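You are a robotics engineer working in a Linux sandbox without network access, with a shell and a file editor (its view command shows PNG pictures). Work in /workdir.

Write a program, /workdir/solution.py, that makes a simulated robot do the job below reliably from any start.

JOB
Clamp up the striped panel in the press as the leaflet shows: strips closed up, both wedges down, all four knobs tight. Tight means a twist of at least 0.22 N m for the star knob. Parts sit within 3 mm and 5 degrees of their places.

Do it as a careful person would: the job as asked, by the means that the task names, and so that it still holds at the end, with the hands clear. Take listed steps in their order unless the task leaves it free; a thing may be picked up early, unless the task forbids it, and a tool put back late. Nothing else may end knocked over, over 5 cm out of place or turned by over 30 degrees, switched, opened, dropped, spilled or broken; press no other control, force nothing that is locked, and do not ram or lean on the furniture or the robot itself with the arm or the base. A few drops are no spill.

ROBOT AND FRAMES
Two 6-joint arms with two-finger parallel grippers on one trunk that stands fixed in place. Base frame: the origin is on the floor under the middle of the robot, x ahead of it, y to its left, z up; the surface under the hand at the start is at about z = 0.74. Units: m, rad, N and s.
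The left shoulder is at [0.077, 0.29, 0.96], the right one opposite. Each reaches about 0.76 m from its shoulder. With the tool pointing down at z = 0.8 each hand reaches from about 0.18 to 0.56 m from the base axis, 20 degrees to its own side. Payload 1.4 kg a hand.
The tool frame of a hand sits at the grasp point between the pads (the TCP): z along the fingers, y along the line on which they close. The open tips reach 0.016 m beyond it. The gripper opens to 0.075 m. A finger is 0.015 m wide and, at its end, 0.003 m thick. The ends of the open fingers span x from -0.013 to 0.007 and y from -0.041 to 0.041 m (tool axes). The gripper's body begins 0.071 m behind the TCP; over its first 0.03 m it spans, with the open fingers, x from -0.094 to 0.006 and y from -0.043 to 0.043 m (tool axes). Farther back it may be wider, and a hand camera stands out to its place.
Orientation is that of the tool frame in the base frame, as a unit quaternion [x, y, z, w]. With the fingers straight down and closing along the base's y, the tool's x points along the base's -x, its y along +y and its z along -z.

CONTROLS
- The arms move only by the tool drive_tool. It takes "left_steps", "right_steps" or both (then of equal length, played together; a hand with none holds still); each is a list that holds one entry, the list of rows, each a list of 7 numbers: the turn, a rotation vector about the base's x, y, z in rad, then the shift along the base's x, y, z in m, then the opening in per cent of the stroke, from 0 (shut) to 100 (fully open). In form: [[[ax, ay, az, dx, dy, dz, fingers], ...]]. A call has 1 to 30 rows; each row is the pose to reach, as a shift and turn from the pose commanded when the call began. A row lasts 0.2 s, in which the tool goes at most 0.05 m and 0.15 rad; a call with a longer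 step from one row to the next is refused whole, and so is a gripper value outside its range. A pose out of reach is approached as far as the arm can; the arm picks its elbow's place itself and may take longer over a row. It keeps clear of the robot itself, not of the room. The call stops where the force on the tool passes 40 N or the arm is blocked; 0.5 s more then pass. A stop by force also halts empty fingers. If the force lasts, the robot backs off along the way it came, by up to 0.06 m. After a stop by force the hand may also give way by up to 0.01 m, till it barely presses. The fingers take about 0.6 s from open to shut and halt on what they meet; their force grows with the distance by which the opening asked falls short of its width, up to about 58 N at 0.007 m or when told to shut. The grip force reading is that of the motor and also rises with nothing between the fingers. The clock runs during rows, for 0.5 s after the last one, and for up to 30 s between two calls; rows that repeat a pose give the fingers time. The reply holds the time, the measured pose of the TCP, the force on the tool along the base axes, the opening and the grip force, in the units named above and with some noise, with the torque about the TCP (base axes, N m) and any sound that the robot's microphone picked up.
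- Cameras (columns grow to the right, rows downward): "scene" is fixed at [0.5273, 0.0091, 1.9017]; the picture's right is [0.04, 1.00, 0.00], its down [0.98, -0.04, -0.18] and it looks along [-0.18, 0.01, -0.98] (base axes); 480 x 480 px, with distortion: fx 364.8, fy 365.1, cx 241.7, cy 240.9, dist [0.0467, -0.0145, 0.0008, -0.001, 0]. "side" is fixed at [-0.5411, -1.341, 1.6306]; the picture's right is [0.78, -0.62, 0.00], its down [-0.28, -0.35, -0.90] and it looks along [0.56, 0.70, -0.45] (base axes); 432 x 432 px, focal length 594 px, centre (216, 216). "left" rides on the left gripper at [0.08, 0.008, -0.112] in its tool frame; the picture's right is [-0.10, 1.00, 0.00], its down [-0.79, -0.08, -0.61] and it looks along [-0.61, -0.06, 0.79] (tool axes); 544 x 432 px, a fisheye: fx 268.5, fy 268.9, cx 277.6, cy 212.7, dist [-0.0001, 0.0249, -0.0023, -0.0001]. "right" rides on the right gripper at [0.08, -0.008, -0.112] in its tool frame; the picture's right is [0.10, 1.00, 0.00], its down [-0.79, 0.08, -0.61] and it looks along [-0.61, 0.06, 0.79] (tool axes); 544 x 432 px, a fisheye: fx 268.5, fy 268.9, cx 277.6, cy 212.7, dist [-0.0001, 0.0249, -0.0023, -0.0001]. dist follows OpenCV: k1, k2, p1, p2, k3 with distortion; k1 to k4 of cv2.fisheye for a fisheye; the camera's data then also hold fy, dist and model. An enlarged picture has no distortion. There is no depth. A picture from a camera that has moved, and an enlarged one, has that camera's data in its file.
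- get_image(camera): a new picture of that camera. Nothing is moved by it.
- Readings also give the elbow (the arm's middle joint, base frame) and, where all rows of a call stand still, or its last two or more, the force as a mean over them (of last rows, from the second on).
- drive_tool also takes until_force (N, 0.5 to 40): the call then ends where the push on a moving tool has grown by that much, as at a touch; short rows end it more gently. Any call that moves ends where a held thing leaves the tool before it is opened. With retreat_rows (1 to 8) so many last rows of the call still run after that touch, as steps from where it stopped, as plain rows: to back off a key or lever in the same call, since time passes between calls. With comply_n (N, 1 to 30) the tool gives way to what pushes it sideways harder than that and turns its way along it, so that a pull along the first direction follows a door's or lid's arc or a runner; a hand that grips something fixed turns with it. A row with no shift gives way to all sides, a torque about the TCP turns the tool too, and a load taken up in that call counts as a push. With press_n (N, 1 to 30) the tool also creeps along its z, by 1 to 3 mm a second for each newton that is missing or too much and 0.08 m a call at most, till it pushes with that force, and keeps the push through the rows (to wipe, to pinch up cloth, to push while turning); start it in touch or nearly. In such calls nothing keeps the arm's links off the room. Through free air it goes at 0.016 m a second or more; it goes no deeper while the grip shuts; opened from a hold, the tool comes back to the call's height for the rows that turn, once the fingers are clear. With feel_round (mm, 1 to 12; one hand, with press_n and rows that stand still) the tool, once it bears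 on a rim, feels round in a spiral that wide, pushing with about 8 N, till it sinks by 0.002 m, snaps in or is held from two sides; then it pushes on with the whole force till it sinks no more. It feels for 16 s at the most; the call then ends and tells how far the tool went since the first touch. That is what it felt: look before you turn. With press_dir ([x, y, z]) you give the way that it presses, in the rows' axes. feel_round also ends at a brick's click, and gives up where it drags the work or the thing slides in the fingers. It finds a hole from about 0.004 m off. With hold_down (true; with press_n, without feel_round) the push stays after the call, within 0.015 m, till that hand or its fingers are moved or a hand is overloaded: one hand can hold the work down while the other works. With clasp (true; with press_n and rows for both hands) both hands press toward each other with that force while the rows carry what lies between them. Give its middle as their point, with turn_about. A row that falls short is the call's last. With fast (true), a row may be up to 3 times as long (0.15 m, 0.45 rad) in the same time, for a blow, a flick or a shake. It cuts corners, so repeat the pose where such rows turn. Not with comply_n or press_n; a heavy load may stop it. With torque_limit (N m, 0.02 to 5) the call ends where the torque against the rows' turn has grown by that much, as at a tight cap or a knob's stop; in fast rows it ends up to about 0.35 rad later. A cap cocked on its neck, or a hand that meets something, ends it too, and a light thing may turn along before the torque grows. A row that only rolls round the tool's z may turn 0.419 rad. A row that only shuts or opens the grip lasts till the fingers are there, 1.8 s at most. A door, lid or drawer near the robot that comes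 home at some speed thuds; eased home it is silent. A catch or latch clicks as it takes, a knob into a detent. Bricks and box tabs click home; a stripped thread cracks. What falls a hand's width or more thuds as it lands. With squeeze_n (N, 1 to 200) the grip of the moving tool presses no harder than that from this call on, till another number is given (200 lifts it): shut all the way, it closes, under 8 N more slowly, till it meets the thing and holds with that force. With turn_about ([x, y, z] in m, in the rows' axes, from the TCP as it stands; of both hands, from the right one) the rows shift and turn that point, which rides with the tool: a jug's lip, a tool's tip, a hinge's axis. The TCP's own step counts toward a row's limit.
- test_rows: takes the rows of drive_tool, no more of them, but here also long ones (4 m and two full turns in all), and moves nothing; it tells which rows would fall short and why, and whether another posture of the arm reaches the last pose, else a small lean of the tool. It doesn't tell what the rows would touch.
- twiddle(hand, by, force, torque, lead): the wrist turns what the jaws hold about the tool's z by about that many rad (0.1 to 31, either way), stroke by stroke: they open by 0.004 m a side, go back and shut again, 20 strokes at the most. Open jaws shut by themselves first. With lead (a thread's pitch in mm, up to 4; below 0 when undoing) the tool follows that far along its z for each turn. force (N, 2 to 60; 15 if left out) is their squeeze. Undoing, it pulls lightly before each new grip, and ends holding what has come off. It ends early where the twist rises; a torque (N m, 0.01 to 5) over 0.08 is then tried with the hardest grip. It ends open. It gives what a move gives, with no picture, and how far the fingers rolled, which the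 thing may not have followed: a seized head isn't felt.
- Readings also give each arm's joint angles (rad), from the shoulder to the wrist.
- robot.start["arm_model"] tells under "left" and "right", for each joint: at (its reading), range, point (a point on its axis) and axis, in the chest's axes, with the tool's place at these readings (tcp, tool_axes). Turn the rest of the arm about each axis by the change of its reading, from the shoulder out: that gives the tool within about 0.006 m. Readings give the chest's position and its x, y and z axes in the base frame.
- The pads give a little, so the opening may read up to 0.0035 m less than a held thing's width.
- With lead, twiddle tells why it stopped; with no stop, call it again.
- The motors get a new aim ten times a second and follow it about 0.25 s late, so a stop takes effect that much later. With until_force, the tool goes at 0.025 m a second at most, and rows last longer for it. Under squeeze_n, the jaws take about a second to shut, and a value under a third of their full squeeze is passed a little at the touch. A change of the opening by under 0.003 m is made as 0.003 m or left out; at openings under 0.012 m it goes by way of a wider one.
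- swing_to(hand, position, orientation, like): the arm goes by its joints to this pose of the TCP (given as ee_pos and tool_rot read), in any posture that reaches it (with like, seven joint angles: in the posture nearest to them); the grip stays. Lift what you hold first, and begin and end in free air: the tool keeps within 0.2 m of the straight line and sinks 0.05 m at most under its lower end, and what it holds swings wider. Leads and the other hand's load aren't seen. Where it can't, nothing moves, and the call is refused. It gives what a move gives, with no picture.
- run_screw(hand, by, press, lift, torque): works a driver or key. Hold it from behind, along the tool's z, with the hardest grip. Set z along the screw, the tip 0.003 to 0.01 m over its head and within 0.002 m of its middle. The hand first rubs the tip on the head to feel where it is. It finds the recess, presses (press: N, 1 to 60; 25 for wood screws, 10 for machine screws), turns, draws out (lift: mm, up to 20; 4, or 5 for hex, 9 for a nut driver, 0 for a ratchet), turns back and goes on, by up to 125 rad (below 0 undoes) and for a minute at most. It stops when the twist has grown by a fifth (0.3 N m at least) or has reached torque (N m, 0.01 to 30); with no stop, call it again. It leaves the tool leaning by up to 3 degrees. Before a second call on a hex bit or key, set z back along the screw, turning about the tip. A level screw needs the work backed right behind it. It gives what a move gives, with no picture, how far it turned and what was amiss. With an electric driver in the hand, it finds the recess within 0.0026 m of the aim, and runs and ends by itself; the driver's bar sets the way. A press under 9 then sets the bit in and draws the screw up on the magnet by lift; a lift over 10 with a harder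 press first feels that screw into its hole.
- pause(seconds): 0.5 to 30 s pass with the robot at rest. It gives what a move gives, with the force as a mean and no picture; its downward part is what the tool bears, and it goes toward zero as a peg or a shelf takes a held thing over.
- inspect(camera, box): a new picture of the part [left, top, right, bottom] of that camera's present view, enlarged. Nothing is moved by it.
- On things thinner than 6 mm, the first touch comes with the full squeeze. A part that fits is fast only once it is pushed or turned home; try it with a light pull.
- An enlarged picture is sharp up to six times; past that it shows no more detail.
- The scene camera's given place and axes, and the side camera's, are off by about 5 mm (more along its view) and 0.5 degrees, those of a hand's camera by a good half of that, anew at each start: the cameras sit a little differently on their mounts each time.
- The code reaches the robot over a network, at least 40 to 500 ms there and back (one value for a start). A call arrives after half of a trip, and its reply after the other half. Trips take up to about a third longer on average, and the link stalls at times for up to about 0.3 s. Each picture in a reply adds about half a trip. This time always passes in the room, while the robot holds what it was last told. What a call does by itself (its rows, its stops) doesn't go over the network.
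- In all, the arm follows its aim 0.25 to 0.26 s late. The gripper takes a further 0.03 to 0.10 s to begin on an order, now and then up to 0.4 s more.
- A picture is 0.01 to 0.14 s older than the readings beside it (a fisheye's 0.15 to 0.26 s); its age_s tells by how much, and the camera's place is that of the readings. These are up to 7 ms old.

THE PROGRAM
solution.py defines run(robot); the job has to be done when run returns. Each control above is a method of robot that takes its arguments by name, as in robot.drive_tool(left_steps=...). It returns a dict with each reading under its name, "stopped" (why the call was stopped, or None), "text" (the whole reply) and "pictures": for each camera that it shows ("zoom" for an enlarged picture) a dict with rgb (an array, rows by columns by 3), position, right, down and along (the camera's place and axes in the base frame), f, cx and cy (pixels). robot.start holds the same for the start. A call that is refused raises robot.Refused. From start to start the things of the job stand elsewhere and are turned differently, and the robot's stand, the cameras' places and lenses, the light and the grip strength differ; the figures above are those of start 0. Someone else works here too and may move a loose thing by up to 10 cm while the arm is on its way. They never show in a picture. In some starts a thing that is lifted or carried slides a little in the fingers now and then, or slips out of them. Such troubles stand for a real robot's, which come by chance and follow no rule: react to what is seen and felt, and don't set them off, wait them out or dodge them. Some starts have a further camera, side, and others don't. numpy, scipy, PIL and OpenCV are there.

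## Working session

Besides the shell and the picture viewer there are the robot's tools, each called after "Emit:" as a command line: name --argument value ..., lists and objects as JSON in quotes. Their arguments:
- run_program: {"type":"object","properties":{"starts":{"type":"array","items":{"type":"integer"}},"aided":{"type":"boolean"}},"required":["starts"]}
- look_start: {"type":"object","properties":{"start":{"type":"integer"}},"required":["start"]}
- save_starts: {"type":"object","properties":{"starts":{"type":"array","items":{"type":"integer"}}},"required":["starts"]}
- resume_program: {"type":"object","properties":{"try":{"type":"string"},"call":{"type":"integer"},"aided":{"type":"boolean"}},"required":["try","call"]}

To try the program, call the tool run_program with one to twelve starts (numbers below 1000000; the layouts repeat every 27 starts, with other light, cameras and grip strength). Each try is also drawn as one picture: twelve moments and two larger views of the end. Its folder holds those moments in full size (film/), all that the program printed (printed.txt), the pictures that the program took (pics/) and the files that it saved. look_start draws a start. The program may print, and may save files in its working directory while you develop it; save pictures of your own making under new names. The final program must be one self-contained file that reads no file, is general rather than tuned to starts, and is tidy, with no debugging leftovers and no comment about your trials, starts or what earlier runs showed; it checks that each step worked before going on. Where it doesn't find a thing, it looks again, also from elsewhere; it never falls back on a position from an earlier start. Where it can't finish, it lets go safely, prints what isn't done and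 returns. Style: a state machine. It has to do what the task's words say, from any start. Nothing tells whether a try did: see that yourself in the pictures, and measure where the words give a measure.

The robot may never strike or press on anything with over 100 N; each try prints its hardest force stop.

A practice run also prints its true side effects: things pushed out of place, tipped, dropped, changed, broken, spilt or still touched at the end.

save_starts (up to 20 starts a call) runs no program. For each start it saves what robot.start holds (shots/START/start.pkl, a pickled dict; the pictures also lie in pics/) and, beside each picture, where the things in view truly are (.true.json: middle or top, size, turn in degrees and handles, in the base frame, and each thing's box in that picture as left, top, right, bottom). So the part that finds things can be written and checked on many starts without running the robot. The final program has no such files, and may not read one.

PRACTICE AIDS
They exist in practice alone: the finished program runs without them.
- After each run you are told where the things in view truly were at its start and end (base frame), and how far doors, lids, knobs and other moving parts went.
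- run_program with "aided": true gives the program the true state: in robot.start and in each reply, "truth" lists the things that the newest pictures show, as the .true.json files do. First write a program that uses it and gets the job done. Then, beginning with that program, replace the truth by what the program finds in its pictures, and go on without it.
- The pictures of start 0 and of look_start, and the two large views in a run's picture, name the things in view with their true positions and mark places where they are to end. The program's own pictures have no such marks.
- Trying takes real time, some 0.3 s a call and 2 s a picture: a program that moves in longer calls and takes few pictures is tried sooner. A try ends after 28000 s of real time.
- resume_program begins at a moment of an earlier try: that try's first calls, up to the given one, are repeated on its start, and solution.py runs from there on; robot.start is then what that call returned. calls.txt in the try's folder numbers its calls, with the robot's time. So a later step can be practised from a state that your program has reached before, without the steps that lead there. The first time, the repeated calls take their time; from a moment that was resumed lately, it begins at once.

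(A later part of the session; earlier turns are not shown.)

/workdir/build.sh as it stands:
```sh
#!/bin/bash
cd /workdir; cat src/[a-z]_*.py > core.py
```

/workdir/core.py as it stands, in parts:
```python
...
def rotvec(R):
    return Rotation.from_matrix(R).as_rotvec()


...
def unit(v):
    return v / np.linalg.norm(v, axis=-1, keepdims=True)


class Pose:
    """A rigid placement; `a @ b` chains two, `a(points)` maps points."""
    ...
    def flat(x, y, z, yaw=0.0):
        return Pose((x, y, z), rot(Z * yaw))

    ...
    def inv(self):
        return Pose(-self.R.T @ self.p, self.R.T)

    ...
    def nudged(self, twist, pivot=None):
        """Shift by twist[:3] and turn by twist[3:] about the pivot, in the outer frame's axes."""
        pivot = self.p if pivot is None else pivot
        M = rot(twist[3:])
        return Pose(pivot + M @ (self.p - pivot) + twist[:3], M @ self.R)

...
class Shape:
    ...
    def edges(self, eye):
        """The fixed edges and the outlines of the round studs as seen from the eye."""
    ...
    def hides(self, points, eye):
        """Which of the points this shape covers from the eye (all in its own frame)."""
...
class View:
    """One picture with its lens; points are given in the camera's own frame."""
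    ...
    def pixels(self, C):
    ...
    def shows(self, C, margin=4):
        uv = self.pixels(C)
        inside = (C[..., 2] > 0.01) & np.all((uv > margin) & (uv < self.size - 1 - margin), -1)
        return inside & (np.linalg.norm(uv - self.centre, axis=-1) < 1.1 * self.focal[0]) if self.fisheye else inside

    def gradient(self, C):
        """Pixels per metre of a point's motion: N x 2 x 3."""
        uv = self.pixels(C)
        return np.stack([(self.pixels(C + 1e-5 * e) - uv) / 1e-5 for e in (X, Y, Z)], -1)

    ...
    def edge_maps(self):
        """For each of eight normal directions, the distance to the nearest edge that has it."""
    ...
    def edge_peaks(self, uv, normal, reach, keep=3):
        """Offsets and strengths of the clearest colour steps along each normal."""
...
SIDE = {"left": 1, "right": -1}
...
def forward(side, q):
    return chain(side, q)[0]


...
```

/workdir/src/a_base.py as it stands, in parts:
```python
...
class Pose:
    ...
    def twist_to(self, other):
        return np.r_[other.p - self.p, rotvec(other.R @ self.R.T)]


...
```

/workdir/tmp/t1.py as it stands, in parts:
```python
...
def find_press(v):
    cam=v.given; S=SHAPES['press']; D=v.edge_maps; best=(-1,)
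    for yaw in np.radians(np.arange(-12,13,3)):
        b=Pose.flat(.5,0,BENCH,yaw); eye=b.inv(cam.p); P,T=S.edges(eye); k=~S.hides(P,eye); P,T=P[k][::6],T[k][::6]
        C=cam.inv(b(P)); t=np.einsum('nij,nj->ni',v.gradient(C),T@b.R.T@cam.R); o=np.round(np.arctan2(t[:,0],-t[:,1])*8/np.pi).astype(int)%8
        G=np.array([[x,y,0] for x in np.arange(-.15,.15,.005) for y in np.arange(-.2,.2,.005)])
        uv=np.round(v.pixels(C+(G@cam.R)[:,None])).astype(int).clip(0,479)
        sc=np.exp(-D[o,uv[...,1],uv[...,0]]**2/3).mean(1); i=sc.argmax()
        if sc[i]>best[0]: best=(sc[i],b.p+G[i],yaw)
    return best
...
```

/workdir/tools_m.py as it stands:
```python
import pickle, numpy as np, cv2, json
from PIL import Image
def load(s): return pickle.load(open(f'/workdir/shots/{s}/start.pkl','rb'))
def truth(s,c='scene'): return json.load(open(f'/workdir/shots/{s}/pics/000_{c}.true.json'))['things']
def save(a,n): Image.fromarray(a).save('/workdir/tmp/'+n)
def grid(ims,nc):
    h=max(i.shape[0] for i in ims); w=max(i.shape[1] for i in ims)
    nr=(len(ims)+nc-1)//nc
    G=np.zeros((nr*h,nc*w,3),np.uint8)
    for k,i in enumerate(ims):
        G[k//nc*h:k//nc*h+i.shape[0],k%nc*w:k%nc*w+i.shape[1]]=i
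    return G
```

View /workdir/start0/pics/000_scene.png

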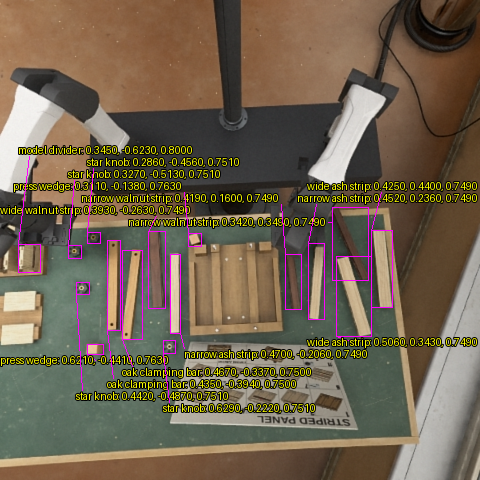

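```bash
cd /workdir; cat > tmp/a1.py <<'E'
import sys; sys.path.insert(0,'/workdir')
from core import *
import pickle
from tools_m import *
np.set_printoptions(precision=1,suppress=True,linewidth=170)
for s in (16,14,2,23,5,18):
    L=pickle.load(open(f'runs/008_start{s}/log.pkl','rb'))
    for h in ('left','right'):
        for tag in ('big','rep0','rep1','rep2','rep3'):
            R=[r for r in L['rep'] if r['h']==h and r['tag']==tag]
            e=np.array([r['q']-r['want'] for r in R])*1e3
            t=np.array([forward(SIDE[h],r['q']).p-forward(SIDE[h],r['want']).p for r in R])*1e3
            if tag=='big': print(s,h,tag,'mean',e.mean(0),'sd',e.std(0),'along dir',(e*np.array([r['dir'] for r in R])).mean(0),'tcp',np.sqrt((t**2).mean(0)))
            else: print('     ',tag,t.round(1).tolist())
L=pickle.load(open(f'runs/008_start16/log.pkl','rb'))
save(grid([v['pic']['rgb'] for v in L['views'][:6]],3),'a.png')
save(grid([v['rgb'] for v in L['tiles']],3),'b.png')
E
python3 tmp/a1.py
```

```text
16 left big mean [ 0.6 -1.6  3.3 -2.5  0.5  0.4] sd [ 2.5  4.4 10.7  6.9  3.5  2.6] along dir [ 2.1 -0.2 -2.1 -0.3  2.1  1.3] tcp [1.1 1.3 1.6]
      rep0 [[-2.1, -1.1, -2.0], [-2.2, -0.7, -0.2], [-1.8, 2.0, -0.3]]
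      rep1 [[-1.4, -0.0, 0.9], [-1.9, -0.0, -1.3], [-0.8, 2.2, -2.0]]
      rep2 [[-0.7, -0.6, 0.4], [-0.2, -1.1, 0.9], [-1.2, 2.0, -0.9]]
      rep3 [[-3.4, 1.9, -2.8], [-0.5, -1.1, 0.4], [-0.7, 1.0, -1.2]]
16 right big mean [ 0.2 -1.5  2.3  0.8 -0.5  0.2] sd [2.3 4.5 4.4 4.9 2.2 3. ] along dir [1.9 3.6 1.3 1.9 0.9 0.4] tcp [1.3 1.2 1.7]
      rep0 [[-1.0, 0.3, -2.3], [-0.6, -1.9, -1.0], [0.1, -1.0, -1.1]]
      rep1 [[-0.0, 1.1, -2.1], [-1.2, -1.5, -1.9], [-1.0, -1.3, -2.0]]
      rep2 [[-0.8, 0.3, -1.5], [-0.6, -1.7, -0.8], [-0.4, 0.0, -0.0]]
      rep3 [[-0.5, 0.3, -1.1], [-1.1, -0.8, -2.1], [-0.7, -0.5, -0.7]]
14 left big mean [ 0.4 -0.7  2.8  0.6  0.7  0.7] sd [2.4 3.6 4.4 3.8 2.4 2.6] along dir [ 2.2  1.  -1.9  1.6  0.1  0.8] tcp [1.2 0.9 1.3]
      rep0 [[-0.7, 1.5, -1.3], [-1.5, 1.9, -2.9], [1.1, 0.1, 1.2]]
      rep1 [[-0.7, 1.1, -0.8], [-3.6, 2.2, -6.3], [0.8, 0.8, -0.1]]
      rep2 [[-0.6, 0.8, -1.0], [-2.6, 1.4, -3.7], [1.2, 0.3, -1.2]]
      rep3 [[-0.2, 0.1, 0.4], [-2.9, 1.5, -4.5], [0.3, 1.6, -1.5]]
14 right big mean [ 0.6 -0.6  1.1 -0.1  0.4  0.6] sd [1.9 4.5 8.  5.2 2.7 2.4] along dir [ 1.2  2.7  5.6  1.4 -0.7  0.9] tcp [1. 1. 1.]
      rep0 [[-0.3, 0.2, -1.0], [-1.7, 0.2, -4.4], [2.1, 0.9, 4.5]]
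      rep1 [[-0.8, 0.4, 0.1], [-1.5, -1.1, -4.5], [0.8, -0.1, 2.0]]
      rep2 [[0.6, 0.8, 1.8], [-0.5, 0.6, -0.9], [-0.6, -0.6, -1.1]]
      rep3 [[-0.3, 0.6, 1.1], [-0.4, -0.8, -1.1], [-0.3, -0.9, 1.2]]
2 left big mean [ 0.9 -2.6  3.5 -0.2 -0.3  1.5] sd [1.8 4.7 5.9 7.1 1.4 3.5] along dir [ 0.4  2.4 -2.6 -3.8  0.1  2.5] tcp [1.4 1.  1.7]
      rep0 [[-1.1, 1.1, 0.8], [-1.4, -0.2, -2.1], [1.2, -1.6, -0.2]]
      rep1 [[-1.2, 0.9, -0.1], [0.1, -1.2, -1.4], [-0.4, 0.1, -2.1]]
      rep2 [[-0.8, 1.3, 1.3], [0.1, 0.2, -1.2], [0.1, 0.2, -2.6]]
      rep3 [[-0.7, -0.0, 0.1], [-0.3, 0.2, -2.3], [-0.3, 0.2, -1.7]]
2 right big mean [-0.2 -2.   1.7 -1.6 -1.   0.1] sd [2.3 5.  4.1 3.5 3.6 3.5] along dir [-0.   3.8 -1.9  0.1  1.5  1.2] tcp [0.8 0.8 1.7]
      rep0 [[-1.3, -0.2, -0.7], [-0.6, -1.9, -1.1], [0.5, -1.8, -1.0]]
      rep1 [[-0.2, 2.6, 0.7], [-0.4, -0.7, -2.4], [0.5, -0.4, -0.8]]
      rep2 [[-0.0, 1.5, -1.0], [-0.5, -0.5, -2.7], [0.3, -1.0, -1.7]]
      rep3 [[-0.0, -0.9, -1.2], [0.1, 0.2, -2.0], [-0.3, -0.9, -1.5]]
23 left big mean [-0.2 -4.2  3.6 -2.1  0.   1.4] sd [2.4 5.6 5.7 5.1 4.1 3.6] along dir [ 1.1  5.3 -1.4 -1.7  0.4  3.2] tcp [1.  0.6 2.4]
      rep0 [[-0.0, -1.0, 1.7], [-1.8, 0.5, 0.3], [0.6, -0.7, 2.7]]
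      rep1 [[-0.1, -0.9, 2.0], [-0.8, 0.2, 0.9], [0.0, 0.3, 3.1]]
      rep2 [[-0.6, 0.7, 1.6], [-1.0, 0.7, 1.0], [-0.9, -0.1, 1.3]]
      rep3 [[-0.2, 0.3, 2.0], [-1.2, 0.9, 1.5], [0.7, -0.1, 2.0]]
23 right big mean [-0.2 -1.2  2.8 -0.8  0.1  0.5] sd [2.2 3.6 3.7 4.1 2.8 3. ] along dir [ 1.6  2.6  1.1  1.8 -1.   1.9] tcp [1.3 1.2 1.4]
      rep0 [[-0.3, -1.4, -2.2], [-0.9, 0.5, 1.3], [-1.6, 0.3, -0.1]]
      rep1 [[0.3, -0.8, -2.2], [-0.8, 0.5, 1.5], [-0.4, 1.4, 1.1]]
      rep2 [[0.3, -1.0, -0.6], [-0.3, 0.4, 0.4], [-1.1, 0.5, -0.9]]
      rep3 [[-0.3, -1.0, -0.1], [-0.3, 0.3, 1.1], [-1.1, 0.2, -0.2]]
5 left big mean [ 0.1 -2.9  0.7 -1.6  0.4  0.3] sd [ 2.3  8.  11.5  9.   2.5  3.2] along dir [ 0.2  2.7 -0.3 -1.9  0.6  1.6] tcp [1.7 1.5 3.2]
      rep0 [[-0.6, 0.5, 0.7], [0.5, 0.4, -2.6], [-0.9, 0.6, -0.5]]
      rep1 [[-2.9, -0.4, -1.7], [-0.9, -0.2, -1.2], [-2.4, 1.4, -2.7]]
      rep2 [[-0.4, 0.8, -0.2], [-0.6, 1.4, -1.6], [-0.6, 1.1, -2.1]]
      rep3 [[-1.5, 0.2, 1.2], [0.9, -0.0, -0.2], [-0.9, 0.5, 0.5]]
5 right big mean [ 0.1 -0.9  2.5 -1.7  0.5 -0. ] sd [1.6 5.3 8.4 5.3 2.7 2.4] along dir [ 0.4  3.5  3.8 -0.7  1.   0.5] tcp [1.8 1.2 2.6]
      rep0 [[-0.3, 0.8, -0.2], [-0.2, 0.2, -0.8], [0.1, 0.1, 0.2]]
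      rep1 [[-2.3, 0.0, -5.6], [-0.4, 0.6, -1.3], [1.4, -0.3, -0.6]]
      rep2 [[-1.8, -0.8, -2.0], [-0.3, -1.0, -0.4], [0.7, 0.1, -1.0]]
      rep3 [[-2.2, -1.7, -0.9], [-0.2, 0.1, -1.1], [1.3, -1.1, -1.0]]
18 left big mean [ 0.2 -2.9  5.1 -2.9 -0.1 -0.4] sd [4.2 6.  8.5 7.5 3.5 4.6] along dir [0.6 4.3 2.4 4.3 1.2 0.6] tcp [1.6 1.1 2. ]
      rep0 [[1.1, -0.8, 1.5], [-1.4, 0.8, -0.7], [-0.7, -0.3, -1.4]]
      rep1 [[-0.8, 0.6, 1.5], [-2.6, 0.6, -2.1], [-0.9, -0.8, 0.2]]
      rep2 [[-0.2, -0.2, 3.3], [0.3, 0.4, -2.2], [-1.2, -1.2, -1.0]]
      rep3 [[-0.9, -0.1, 2.6], [-1.3, 1.5, -1.9], [-0.9, 1.0, -0.3]]
18 right big mean [ 0.8  0.4 -3.   1.3  0.5  0.7] sd [ 3.   6.2 12.3  7.5  4.2  3.6] along dir [ 2.4  3.2  2.2 -3.1  3.2  2.7] tcp [1.3 1.5 2.1]
      rep0 [[-0.3, -1.5, 0.4], [-0.0, 0.2, 4.1], [-2.8, -4.2, -9.5]]
      rep1 [[-0.5, -1.7, -0.1], [-0.3, -0.3, 3.9], [3.4, 2.3, 2.3]]
      rep2 [[-0.7, -1.3, 1.3], [-0.2, 0.4, 2.9], [2.2, 2.5, 0.8]]
      rep3 [[-0.6, -1.9, 0.4], [0.7, 0.9, 2.4], [2.0, 0.1, 1.1]]
```

View /workdir/tmp/a.png

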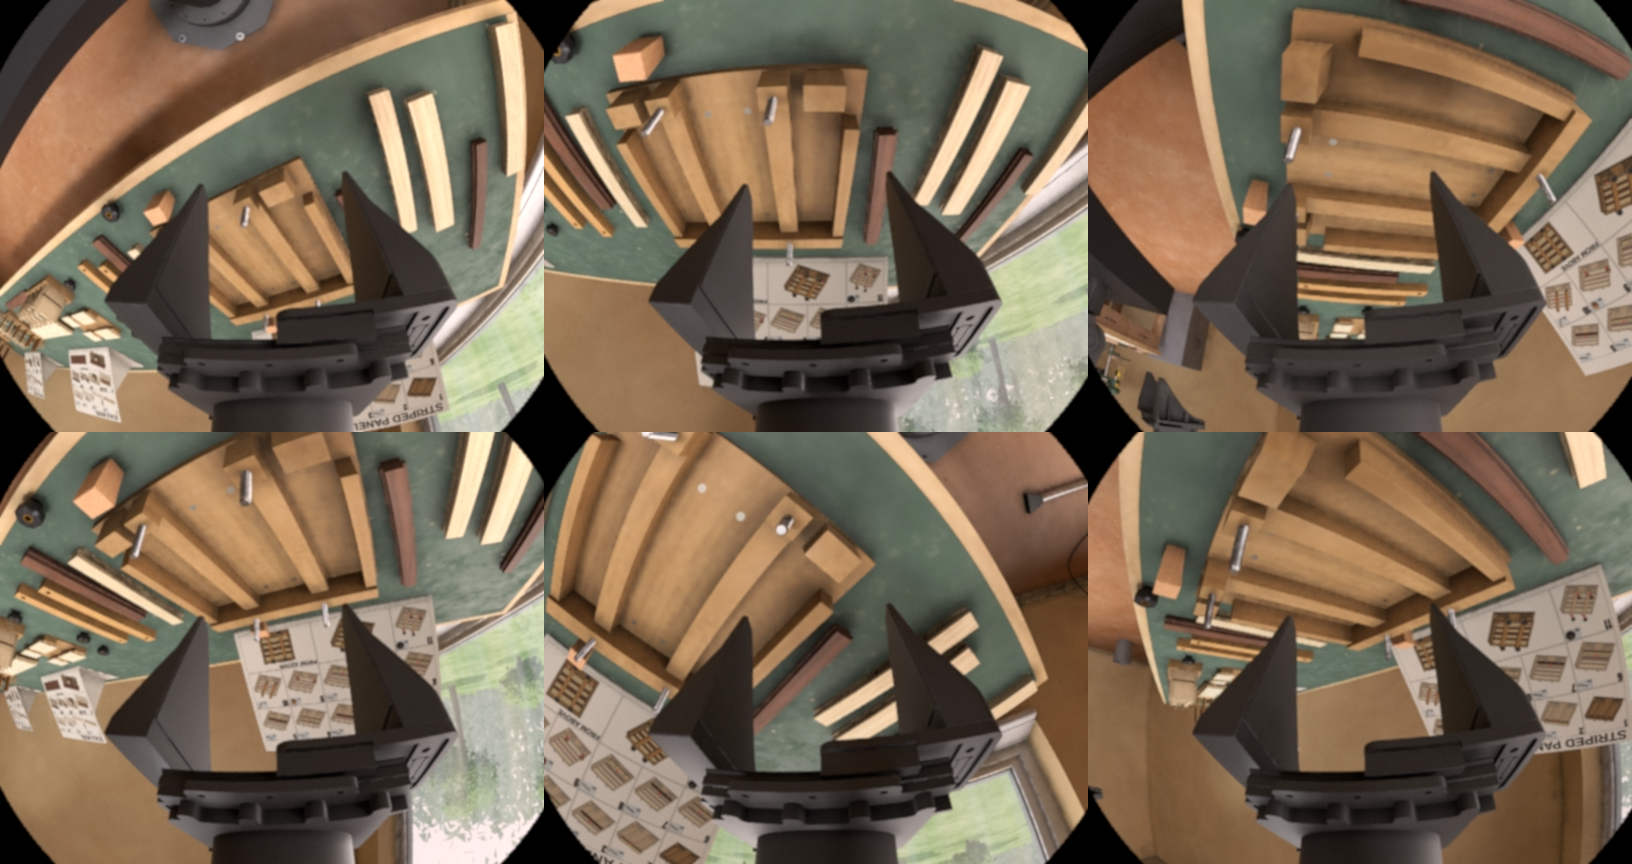

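```bash
cd /workdir; grep -n "def fingers" -A22 vis.py; cat > tmp/a2.py <<'E'
import sys; sys.path.insert(0,'/workdir')
from core import *
import pickle
from tools_m import *
L=pickle.load(open(f'runs/008_start16/log.pkl','rb'))
save(grid([v['pic']['rgb'] for v in L['fingers']],3),'f.png')
print([ (v['h'],v['w'],v['pic']['f'],v['pic']['cx'],v['pic']['cy']) for v in L['fingers']])
print(L['truth'][0])
E
python3 tmp/a2.py
```

```text
74:def fingers(w):
75-    out=[]
76-    for s in (-1,1):
77-        out.append(planes(np.array([[x,s*(w/2+y),z] for x,y,z in [(-.008,-.001,.018),(.002,-.001,.018),(-.008,.005,.018),(.002,.005,.018),(.008,-.001,-.005),(.008,.008,-.005),(.009,.024,-.06),(.009,-.001,-.07),(-.075,-.001,-.07),(-.075,.024,-.07),(-.014,-.001,.012),(.009,.024,-.075)]])))
78-    out.append(planes(box(-.094,.012,-.062,.062,-.16,-.068)))
79-    return out
80-def draw(cam,P,vis,scale=2,col=(255,0,255),im=None):
81-    if im is None: im=cv2.resize(cam.rgb,None,fx=scale,fy=scale,interpolation=cv2.INTER_CUBIC)
82-    for u,v in (cam.project(P[vis])+.5)*scale-.5:
83-        if 0<=u<im.shape[1]-1 and 0<=v<im.shape[0]-1: im[int(v+.5),int(u+.5)]=col; im[int(v+.5),int(u+.5)-1]=col
84-    return im
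85-def inview(cam,P):
86-    X=(P-cam.pos)@cam.R; uv=cam.pix(X); h,w=cam.rgb.shape[:2]
87-    ok=(X[:,2]>.01)&(uv[:,0]>4)&(uv[:,1]>4)&(uv[:,0]<w-5)&(uv[:,1]<h-5)
88-    if cam.model=='fisheye': ok&=np.hypot(uv[:,0]-cam.cx,uv[:,1]-cam.cy)<295
89-    return ok
90-def track(cam,img,P,T,reaches,pivot,prior=(.01,.08),sig=None):
91-    "moves cam"
92-    p0,R0=cam.pos.copy(),cam.R.copy(); x=np.zeros(6); W=np.diag([1/prior[0]**2]*3+[1/prior[1]**2]*3)
93-    def setx(x): M=rv(x[3:]); cam.pos=pivot+M@(p0-pivot)+x[:3]; cam.R=M@R0
94-    for reach in reaches:
95-        uv,n,L=normals(cam,P,T); pos,st=peaks(img,uv,n,reach)
96-        J=np.zeros((len(P),6))
[('left', 0.0751, 688.7, 270.7, 285.7), ('left', 0.034, 688.7, 270.7, 285.7), ('left', 0.0, 688.7, 270.7, 285.7), ('right', 0.0751, 688.7, 270.7, 285.7), ('right', 0.0335, 688.7, 270.7, 285.7), ('right', 0.0, 688.7, 270.7, 285.7)]
{'name': 'wide ash strip', 'centre': [0.534, 0.246, 0.749], 'size': [0.24, 0.036, 0.018], 'yaw': 1.0, 'tilt': 0, 'foot_top_z': [0.74, 0.758]}
```

View /workdir/tmp/f.png

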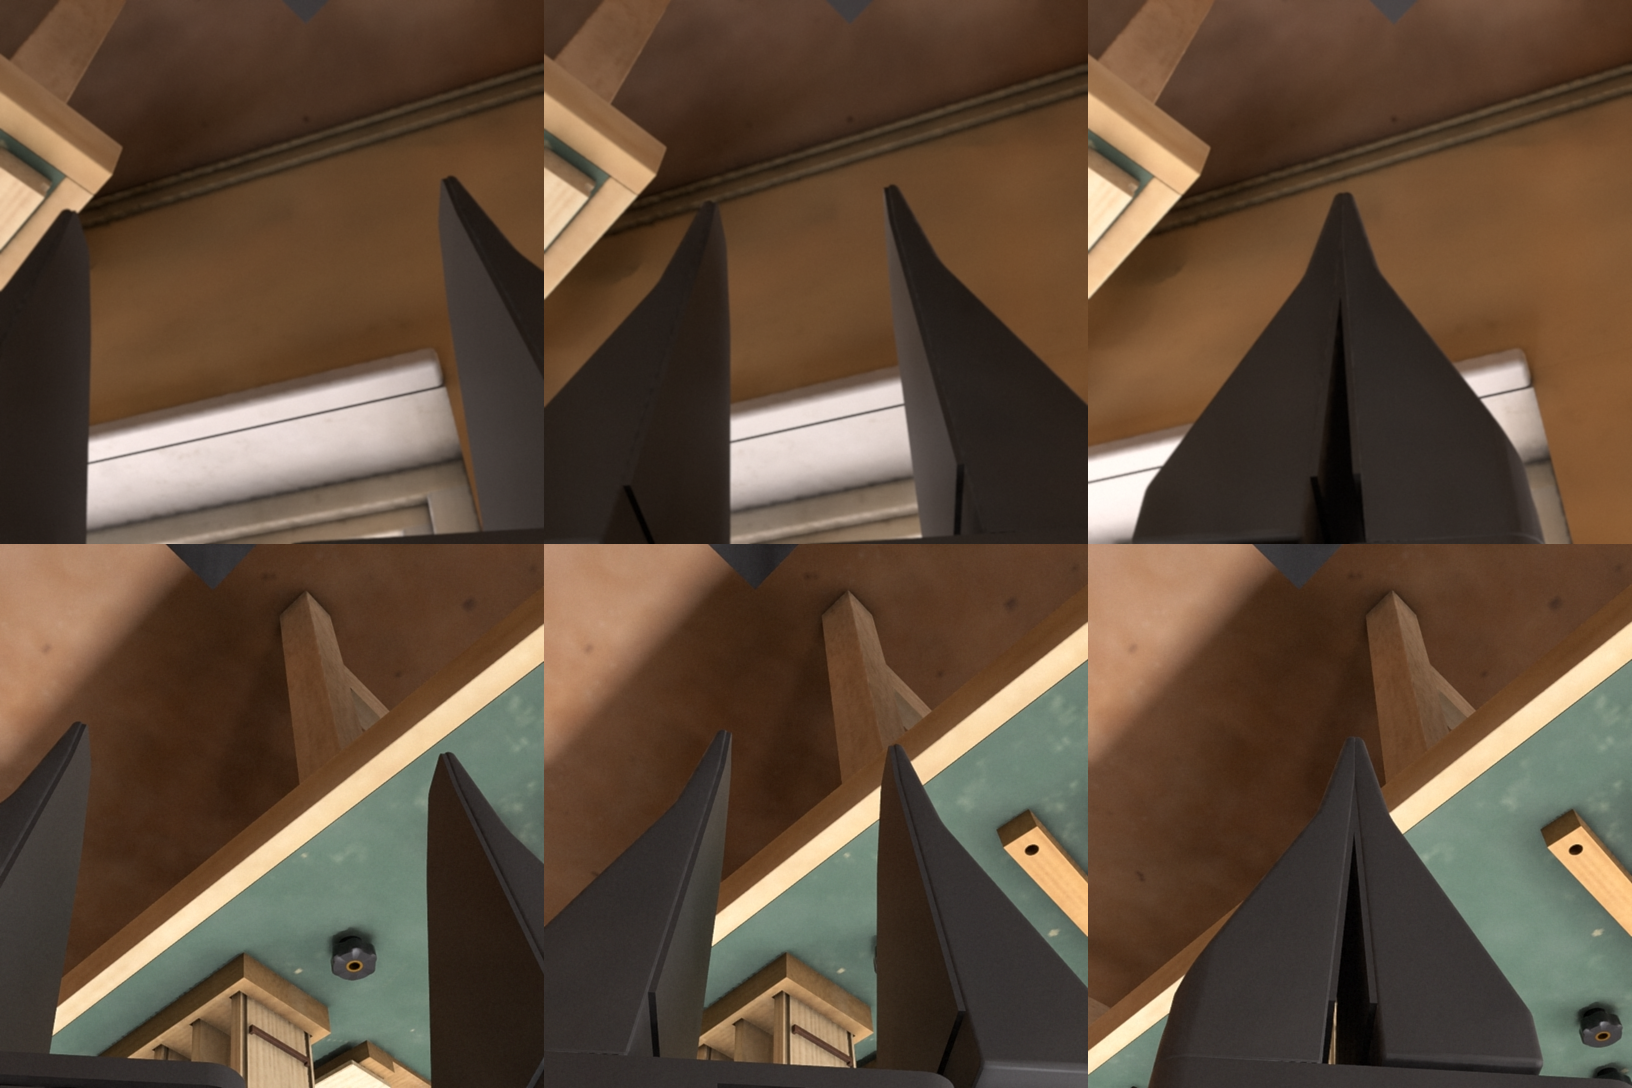

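```bash
cd /workdir; cat > src/c_fit.py <<'E'


# ---------------------------------------------------------------- matching shapes to pictures

FIXED = np.zeros((6, 0))
RANDOM = np.random.default_rng(1)


def lying(shift, turn):
    """The spread of a thing that may slide and turn on a level surface."""
    return np.diag([shift, shift, 0, 0, 0, turn])[:, [0, 1, 5]]


def loose(shift, turn):
    return np.diag(np.r_[np.broadcast_to(shift, 3), np.broadcast_to(turn, 3)])


class Item:
    """A shape in a match. The spread's columns are its one-sigma twists; a rider moves with the camera."""

    def __init__(self, shape, pose, spread=FIXED, rides=False, measured=True):
        self.shape, self.start, self.pose, self.spread = shape, pose, pose, spread
        self.rides, self.measured = rides, measured
        self.seen, self.agree = 0, 0.0


class Match:
    """Finds the camera's and the items' poses at which the items' edges meet those in the pictures."""

    def __init__(self, views, camera, spread, items):
        self.views, self.start, self.camera, self.spread, self.items = views, camera, camera, spread, items
        ends = np.cumsum([spread.shape[1]] + [item.spread.shape[1] for item in items])
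        self.own = slice(0, ends[0])
        for item, a, b in zip(items, ends, ends[1:]):
            item.own = slice(a, b)
        self.z = np.zeros(ends[-1])
        self.cov = np.eye(ends[-1])
        self.score = 0.0
        self._place(self.z)
        self._sample()

    def _place(self, z):
        self.z = z
        self.camera = self.start.nudged(self.spread @ z[self.own])
        for item in self.items:
            item.pose = item.start.nudged(item.spread @ z[item.own])
            item.frame = self.start if item.rides else self.camera
            item.local = item.frame.inv @ item.pose

    def _sample(self):
        """Choose the edge points that are in view, each in the sharpest picture that shows it."""
        self.groups = []
        eyes = [item.local.inv for item in self.items]
        for item, eye in zip(self.items, eyes):
            if not item.measured:
                continue
            P, T = item.shape.edges(eye.p)
            C = item.local(P)
            which = np.full(len(P), -1)
            for k, view in sorted(enumerate(self.views), key=lambda e: e[1].focal[0]):
                which[view.shows(C)] = k
            keep = np.flatnonzero(which >= 0)
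            for other, inward in zip(self.items, eyes):
                if len(keep):
                    keep = keep[~other.shape.hides(inward(C[keep]), inward.p)]
            for k, view in enumerate(self.views):
                mine = keep[which[keep] == k]
                if len(mine):
                    length = np.linalg.norm(view.pixels(item.local(P[mine] + 1e-3 * T[mine])) - view.pixels(C[mine]), axis=1)
                    self.groups.append((item, view, P[mine], T[mine], np.clip(length * 1.5, 0, 1)))

    def _project(self):
        """For each picture: the points' pixels, normals, weights, items and their motion per variable."""
        out = {}
        for item, view, P, T, weight in self.groups:
            C = item.local(P)
            uv, G = view.pixels(C), view.gradient(C)
            tangent = unit(np.einsum("nij,nj->ni", G, T @ item.local.R.T) + 1e-9)
            G = G @ item.frame.R.T
            J = np.zeros((len(P), 2, len(self.z)))
            lever = P @ item.pose.R.T
            J[..., item.own] = np.concatenate([G, np.cross(lever[:, None], G)], 2) @ item.spread
            if not item.rides:
                lever = lever + item.pose.p - self.camera.p
                J[..., self.own] = -np.concatenate([G, np.cross(lever[:, None], G)], 2) @ self.spread
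            owner = np.full(len(P), self.items.index(item))
            out.setdefault(view, []).append((uv, np.c_[-tangent[:, 1], tangent[:, 0]], weight, owner, J))
        return [(view, *(np.concatenate(x) for x in zip(*parts))) for view, parts in out.items()]

    def search(self, tries=3, crowd=1200):
        """Anneal a crowd of guesses on the edge maps, then refine the best distinct ones."""
        total = sum(len(group[2]) for group in self.groups)
        if total < 12:
            return self.refine()
        parts = []
        for view, uv, normal, weight, _, J in self._project():
            pick = RANDOM.random(len(uv)) < weight * 350 / total
            facing = np.round(np.arctan2(normal[pick, 1], normal[pick, 0]) * 8 / np.pi).astype(int) % 8
            parts.append((view, np.float32(uv[pick]), facing, np.float32(J[pick])))
        motion = np.concatenate([J.reshape(-1, len(self.z)) for *_, J in parts])
        _, size, axes = np.linalg.svd(motion / np.sqrt(max(len(motion), 1) / 2), full_matrices=False)
        axes, size = axes[size > 1.0], size[size > 1.0]
        if not len(size):
            return self.refine()
        parts = [(view, uv, facing, J @ np.float32(axes.T)) for view, uv, facing, J in parts]

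        def cost(guesses, blur):
            misses = []
            for view, uv, facing, J in parts:
                at = (uv[..., None] + J @ np.float32(guesses.T) + 0.5).astype(np.int32)
                x, y = np.clip(at[:, 0], 0, view.size[0] - 1), np.clip(at[:, 1], 0, view.size[1] - 1)
                misses.append(np.minimum(view.edge_maps[facing[:, None], y, x] / blur, 1))
            return np.concatenate(misses).mean(0) + 0.004 * (guesses ** 2).sum(1)

        guesses = RANDOM.normal(size=(2 * crowd, len(size))) * 1.2
        guesses[0] = 0
        for blur in np.geomspace(np.clip(size[0] * 0.6, 3, 14), 2.5, 6):
            best = guesses[np.argsort(cost(guesses, blur))[:crowd // 12]]
            step = np.minimum(blur * 0.45 / size, 0.6)
            guesses = np.r_[best, np.repeat(best, 11, 0) + RANDOM.normal(size=(11 * len(best), len(size))) * step]
        guesses = guesses[np.argsort(cost(guesses, 2.5))]
        results = []
        for _ in range(tries):
            if len(guesses):
                self._place(guesses[0] @ axes)
                self.refine((5, 3, 2))
                results.append((self.score, self.z))
                guesses = guesses[np.linalg.norm((guesses - guesses[0]) * size, axis=1) > 4]
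        self._place(max(results, key=lambda r: r[0])[1])
        return self.refine((3, 2, 2))

    def refine(self, reaches=(5, 3, 2, 2)):
        """Robust least squares on the colour steps found across the edges."""
        self._sample()
        for item in self.items:
            item.seen, item.agree = 0, 0.0
        if not self.groups:
            return self
        for reach in reaches:
            rows = [(np.einsum("ni,nik->nk", normal, J), weight, owner, *view.edge_peaks(uv, normal, reach))
                    for view, uv, normal, weight, owner, J in self._project()]
            A, weight, owner, offset, strength = (np.concatenate(x) for x in zip(*rows))
            trust = np.minimum(strength / 10, 1) * (strength / np.maximum(strength[:, :1], 1e-6)) ** 0.5
            step = np.zeros(len(self.z))
            for width in np.geomspace(reach / 2, max(reach / 5, 0.5), 4):
                miss = offset - (A @ step)[:, None]
                pull = trust / (1 + (miss / width) ** 2) ** 2
                nearest = pull.argmax(1)[:, None]
                w = np.take_along_axis(pull, nearest, 1)[:, 0] * weight / max(width, 1.2) ** 2
                information = (A.T * w) @ A + np.eye(len(step))
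                step = np.linalg.solve(information, A.T @ (w * np.take_along_axis(offset, nearest, 1)[:, 0]) - self.z)
            self._place(self.z + step)
        hit = ((np.abs(offset - (A @ step)[:, None]) < 1.0) & (strength > 3)).any(1) * weight
        for k, item in enumerate(self.items):
            item.seen = weight[owner == k].sum()
            item.agree = hit[owner == k].sum() / max(item.seen, 1)
        self.cov = np.linalg.inv(information)
        self.agree = hit.sum() / max(weight.sum(), 1)
        self.score = self.agree - 0.002 * self.z @ self.z
        return self
E
./build.sh
cat > dev.py <<'E'
import sys,pickle,time,json; sys.path.insert(0,'/workdir')
from core import *
from tools_m import *
np.set_printoptions(precision=2,suppress=True,linewidth=190)
KIND={'wide ash strip':'wide ash','narrow ash strip':'narrow ash','wide walnut strip':'wide walnut','narrow walnut strip':'narrow walnut','oak clamping bar':'bar','press wedge':'wedge','star knob':'knob'}
def true_things(T):
    out=[]
    for t in T:
        k=KIND.get(t['name'])
        if k: out.append((k,Pose.flat(t['centre'][0],t['centre'][1],t['foot_top_z'][0],np.radians(t['yaw'])+(np.pi/2 if k=='bar' else 0))))
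    return out
def draw(m,k=0,scale=2,crop=None):
    v=m.views[k]; im=cv2.resize(v.rgb,None,fx=scale,fy=scale,interpolation=cv2.INTER_CUBIC)
    for item,view,P,T,w in m.groups:
        if view is v:
            for u,w_ in (v.pixels(item.local(P))+.5)*scale-.5:
                if 1<=u<im.shape[1]-1 and 0<=w_<im.shape[0]-1: im[int(w_+.5),int(u+.5)]=(0,255,255); im[int(w_+.5),int(u+.5)-1]=(255,0,255)
    return im
E
python3 - <<'E'
import sys; sys.path.insert(0,'/workdir')
from dev import *
L=pickle.load(open(f'runs/008_start16/log.pkl','rb'))
for t in L['truth']: print(t)
for s in (16,14,2):
    L=pickle.load(open(f'runs/008_start{s}/log.pkl','rb'))
    for v in (L['views'][0],L['views'][-1]):
        m=forward(SIDE[v['h']],v['q']).inv@View(v['pic']).given; print(s,v['h'],m.p*1e3,rotvec(m.R)*1e3,v['pic']['f'],v['pic']['cx'],v['pic']['cy'],v['pic']['dist'])
E
```

```text
{'name': 'wide ash strip', 'centre': [0.534, 0.246, 0.749], 'size': [0.24, 0.036, 0.018], 'yaw': 1.0, 'tilt': 0, 'foot_top_z': [0.74, 0.758]}
{'name': 'narrow walnut strip', 'centre': [0.635, 0.323, 0.749], 'size': [0.24, 0.028, 0.018], 'yaw': 177.0, 'tilt': 0, 'foot_top_z': [0.74, 0.758]}
{'name': 'narrow ash strip', 'centre': [0.561, -0.282, 0.749], 'size': [0.24, 0.026, 0.018], 'yaw': -3.0, 'tilt': 0, 'foot_top_z': [0.74, 0.758]}
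{'name': 'wide walnut strip', 'centre': [0.507, -0.338, 0.749], 'size': [0.24, 0.036, 0.018], 'yaw': 1.0, 'tilt': 0, 'foot_top_z': [0.74, 0.758]}
{'name': 'narrow ash strip', 'centre': [0.508, 0.189, 0.749], 'size': [0.24, 0.026, 0.018], 'yaw': -3.0, 'tilt': 0, 'foot_top_z': [0.74, 0.758]}
{'name': 'narrow walnut strip', 'centre': [0.623, 0.115, 0.749], 'size': [0.24, 0.028, 0.018], 'yaw': -175.0, 'tilt': 0, 'foot_top_z': [0.74, 0.758]}
{'name': 'wide ash strip', 'centre': [0.48, 0.398, 0.749], 'size': [0.24, 0.036, 0.018], 'yaw': 180.0, 'tilt': 0, 'foot_top_z': [0.74, 0.758]}
{'name': 'press wedge', 'centre': [0.75, -0.149, 0.763], 'size': [0.03, 0.027, 0.046], 'yaw': 171.0, 'tilt': 0, 'foot_top_z': [0.74, 0.786]}
{'name': 'oak clamping bar', 'centre': [0.578, -0.397, 0.75], 'size': [0.026, 0.272, 0.02], 'yaw': -91.0, 'tilt': 0, 'foot_top_z': [0.74, 0.76]}
{'name': 'press wedge', 'centre': [0.395, -0.141, 0.763], 'size': [0.03, 0.027, 0.046], 'yaw': 83.0, 'tilt': 0, 'foot_top_z': [0.74, 0.786]}
{'name': 'oak clamping bar', 'centre': [0.551, -0.461, 0.75], 'size': [0.026, 0.272, 0.02], 'yaw': -93.0, 'tilt': 0, 'foot_top_z': [0.74, 0.76]}
{'name': 'star knob', 'centre': [0.705, -0.594, 0.751], 'size': [0.035, 0.035, 0.022], 'yaw': 164.0, 'tilt': 0, 'foot_top_z': [0.74, 0.762]}
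{'name': 'star knob', 'centre': [0.36, -0.244, 0.751], 'size': [0.035, 0.035, 0.022], 'yaw': 104.0, 'tilt': 0, 'foot_top_z': [0.74, 0.762]}
{'name': 'star knob', 'centre': [0.45, -0.591, 0.751], 'size': [0.035, 0.035, 0.022], 'yaw': 45.0, 'tilt': 0, 'foot_top_z': [0.74, 0.762]}
{'name': 'star knob', 'centre': [0.619, -0.553, 0.751], 'size': [0.035, 0.035, 0.022], 'yaw': -5.0, 'tilt': 0, 'foot_top_z': [0.74, 0.762]}
{'name': 'model divider', 'centre': [0.445, -0.673, 0.8], 'size': [0.018, 0.08, 0.104], 'yaw': -90.0, 'tilt': 0, 'foot_top_z': [0.748, 0.852]}
16 left [  78.83    7.57 -111.7 ] [-494.66 -547.9  1599.89] 268.5 277.6 212.7 [-0.    0.02 -0.   -0.  ]
16 right [  80.61   -6.85 -111.24] [-532.14 -483.51 1413.52] 268.5 277.6 212.7 [-0.    0.02 -0.   -0.  ]
14 left [  80.85    7.25 -111.97] [-494.51 -547.23 1601.85] 268.5 277.6 212.7 [-0.    0.02 -0.   -0.  ]
14 right [  79.94   -8.24 -111.73] [-532.38 -484.2  1416.85] 268.5 277.6 212.7 [-0.    0.02 -0.   -0.  ]
2 left [  79.46    6.5  -111.89] [-495.54 -547.67 1601.69] 268.5 277.6 212.7 [-0.    0.02 -0.   -0.  ]
2 right [  79.24   -8.15 -111.61] [-532.79 -483.49 1415.81] 268.5 277.6 212.7 [-0.    0.02 -0.   -0.  ]
```

```bash
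cd /workdir; cat > tmp/a3.py <<'E'
import sys; sys.path.insert(0,'/workdir')
from dev import *
for h in SIDE:
    M=[]
    for s in range(40):
        st=load(s); m=Pose(st[h+'_ee_pos'],Rotation.from_quat(st[h+'_tool_rot']).as_matrix()).inv@View(st['pictures'][h]).given; M.append(np.r_[m.p,rotvec(m.R)]*1e3)
    print(h,np.mean(M,0),np.std(M,0))
pp=pickle.load(open('tmp/presspos.pkl','rb'))
out={}
for s in (16,14,2,23,5,18):
    L=pickle.load(open(f'runs/008_start{s}/log.pkl','rb'))
    V=[View(p) for p in L['tiles']][1:]
    T=[(k,p@Pose.flat(0,0,0,np.pi/2) if k=='wedge' else p) for k,p in true_things(L['truth'])]
    items=[Item(SHAPES[k],p,lying(.0004,.006)) for k,p in T]+[Item(SHAPES['press'],Pose.flat(*pp[s][:2],BENCH),lying(.015,.02))]
    t=time.time(); m=Match(V,V[0].given,loose([.005,.005,.008],.009),items).search(); 
    print(s,'%.2fs'%(time.time()-t),'agree %.2f'%m.agree,V[0].given.twist_to(m.camera)*1e3,'press',items[-1].pose.p*1e3,np.degrees(items[-1].pose.yaw),[round(i.agree,2) for i in items])
    out[s]=[(k,i.pose) for k,i in zip([k for k,p in T]+['press'],items)]
    if s==16: save(grid([draw(m,k) for k in (1,5)],2),'a.png')
pickle.dump(out,open('tmp/world8.pkl','wb'))
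E
python3 tmp/a3.py | sed 's/np.float64//g'
```

```text
left [  79.97    7.94 -111.8  -496.11 -547.32 1601.74] [0.77 0.83 0.17 1.35 1.37 1.08]
right [  80.17   -7.86 -111.31 -533.03 -483.67 1415.6 ] [0.59 0.64 0.16 1.23 1.14 1.13]
16 1.20s agree 0.92 [-4.08 -0.76  2.7   2.31 -6.99 -4.69] press [565.01 -70.05 740.  ] -0.02854635840775578 [(1.0), (0.95), (0.93), (0.91), (1.0), (0.99), (1.0), (0.91), (0.99), (0.96), (0.99), (0.56), (0.77), (0.67), (0.65), (0.91)]
14 0.95s agree 0.93 [ -5.64   3.9   -0.09  -8.31 -10.58   3.74] press [564.81  80.14 740.  ] 0.020691198556660434 [(0.89), (0.96), (1.0), (0.98), (0.88), (0.94), (1.0), (0.96), (0.78), (0.96), (0.94), (0.77), (0.86), (0.65), (0.82), (0.97)]
2 0.92s agree 0.90 [ 5.29 -0.2   3.48  6.58 -2.54  0.68] press [414.87 -19.96 740.  ] -0.010301185875163104 [(0.72), (0.83), (0.99), (0.82), (0.71), (0.97), (1.0), (0.85), (0.99), (0.97), (1.0), (0.78), (0.79), (0.74), (0.79), (0.95)]
23 0.95s agree 0.93 [ 0.39 -6.73 -0.11 -2.13 -0.73  2.62] press [414.99  29.94 740.  ] -0.013487086636353443 [(0.84), (0.99), (0.95), (0.97), (0.8), (0.98), (1.0), (0.96), (0.98), (0.96), (0.99), (0.74), (0.63), (0.77), (0.77), (0.97)]
5 1.02s agree 0.89 [-1.89 -4.13 -2.53  4.53 -3.33 -3.83] press [464.59 -70.05 740.  ] 0.02407180482517378 [(0.94), (0.82), (0.96), (0.92), (0.97), (0.94), (0.99), (0.84), (0.99), (0.88), (0.98), (0.64), (0.71), (0.62), (0.57), (0.89)]
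18 1.01s agree 0.93 [ 2.45  2.02  6.81 -2.21 -9.24  2.02] press [464.86  79.98 740.  ] -0.0053187038555171234 [(0.84), (0.99), (0.92), (1.0), (1.0), (1.0), (0.66), (0.96), (0.99), (0.96), (1.0), (0.76), (0.76), (0.76), (0.74), (0.96)]
```

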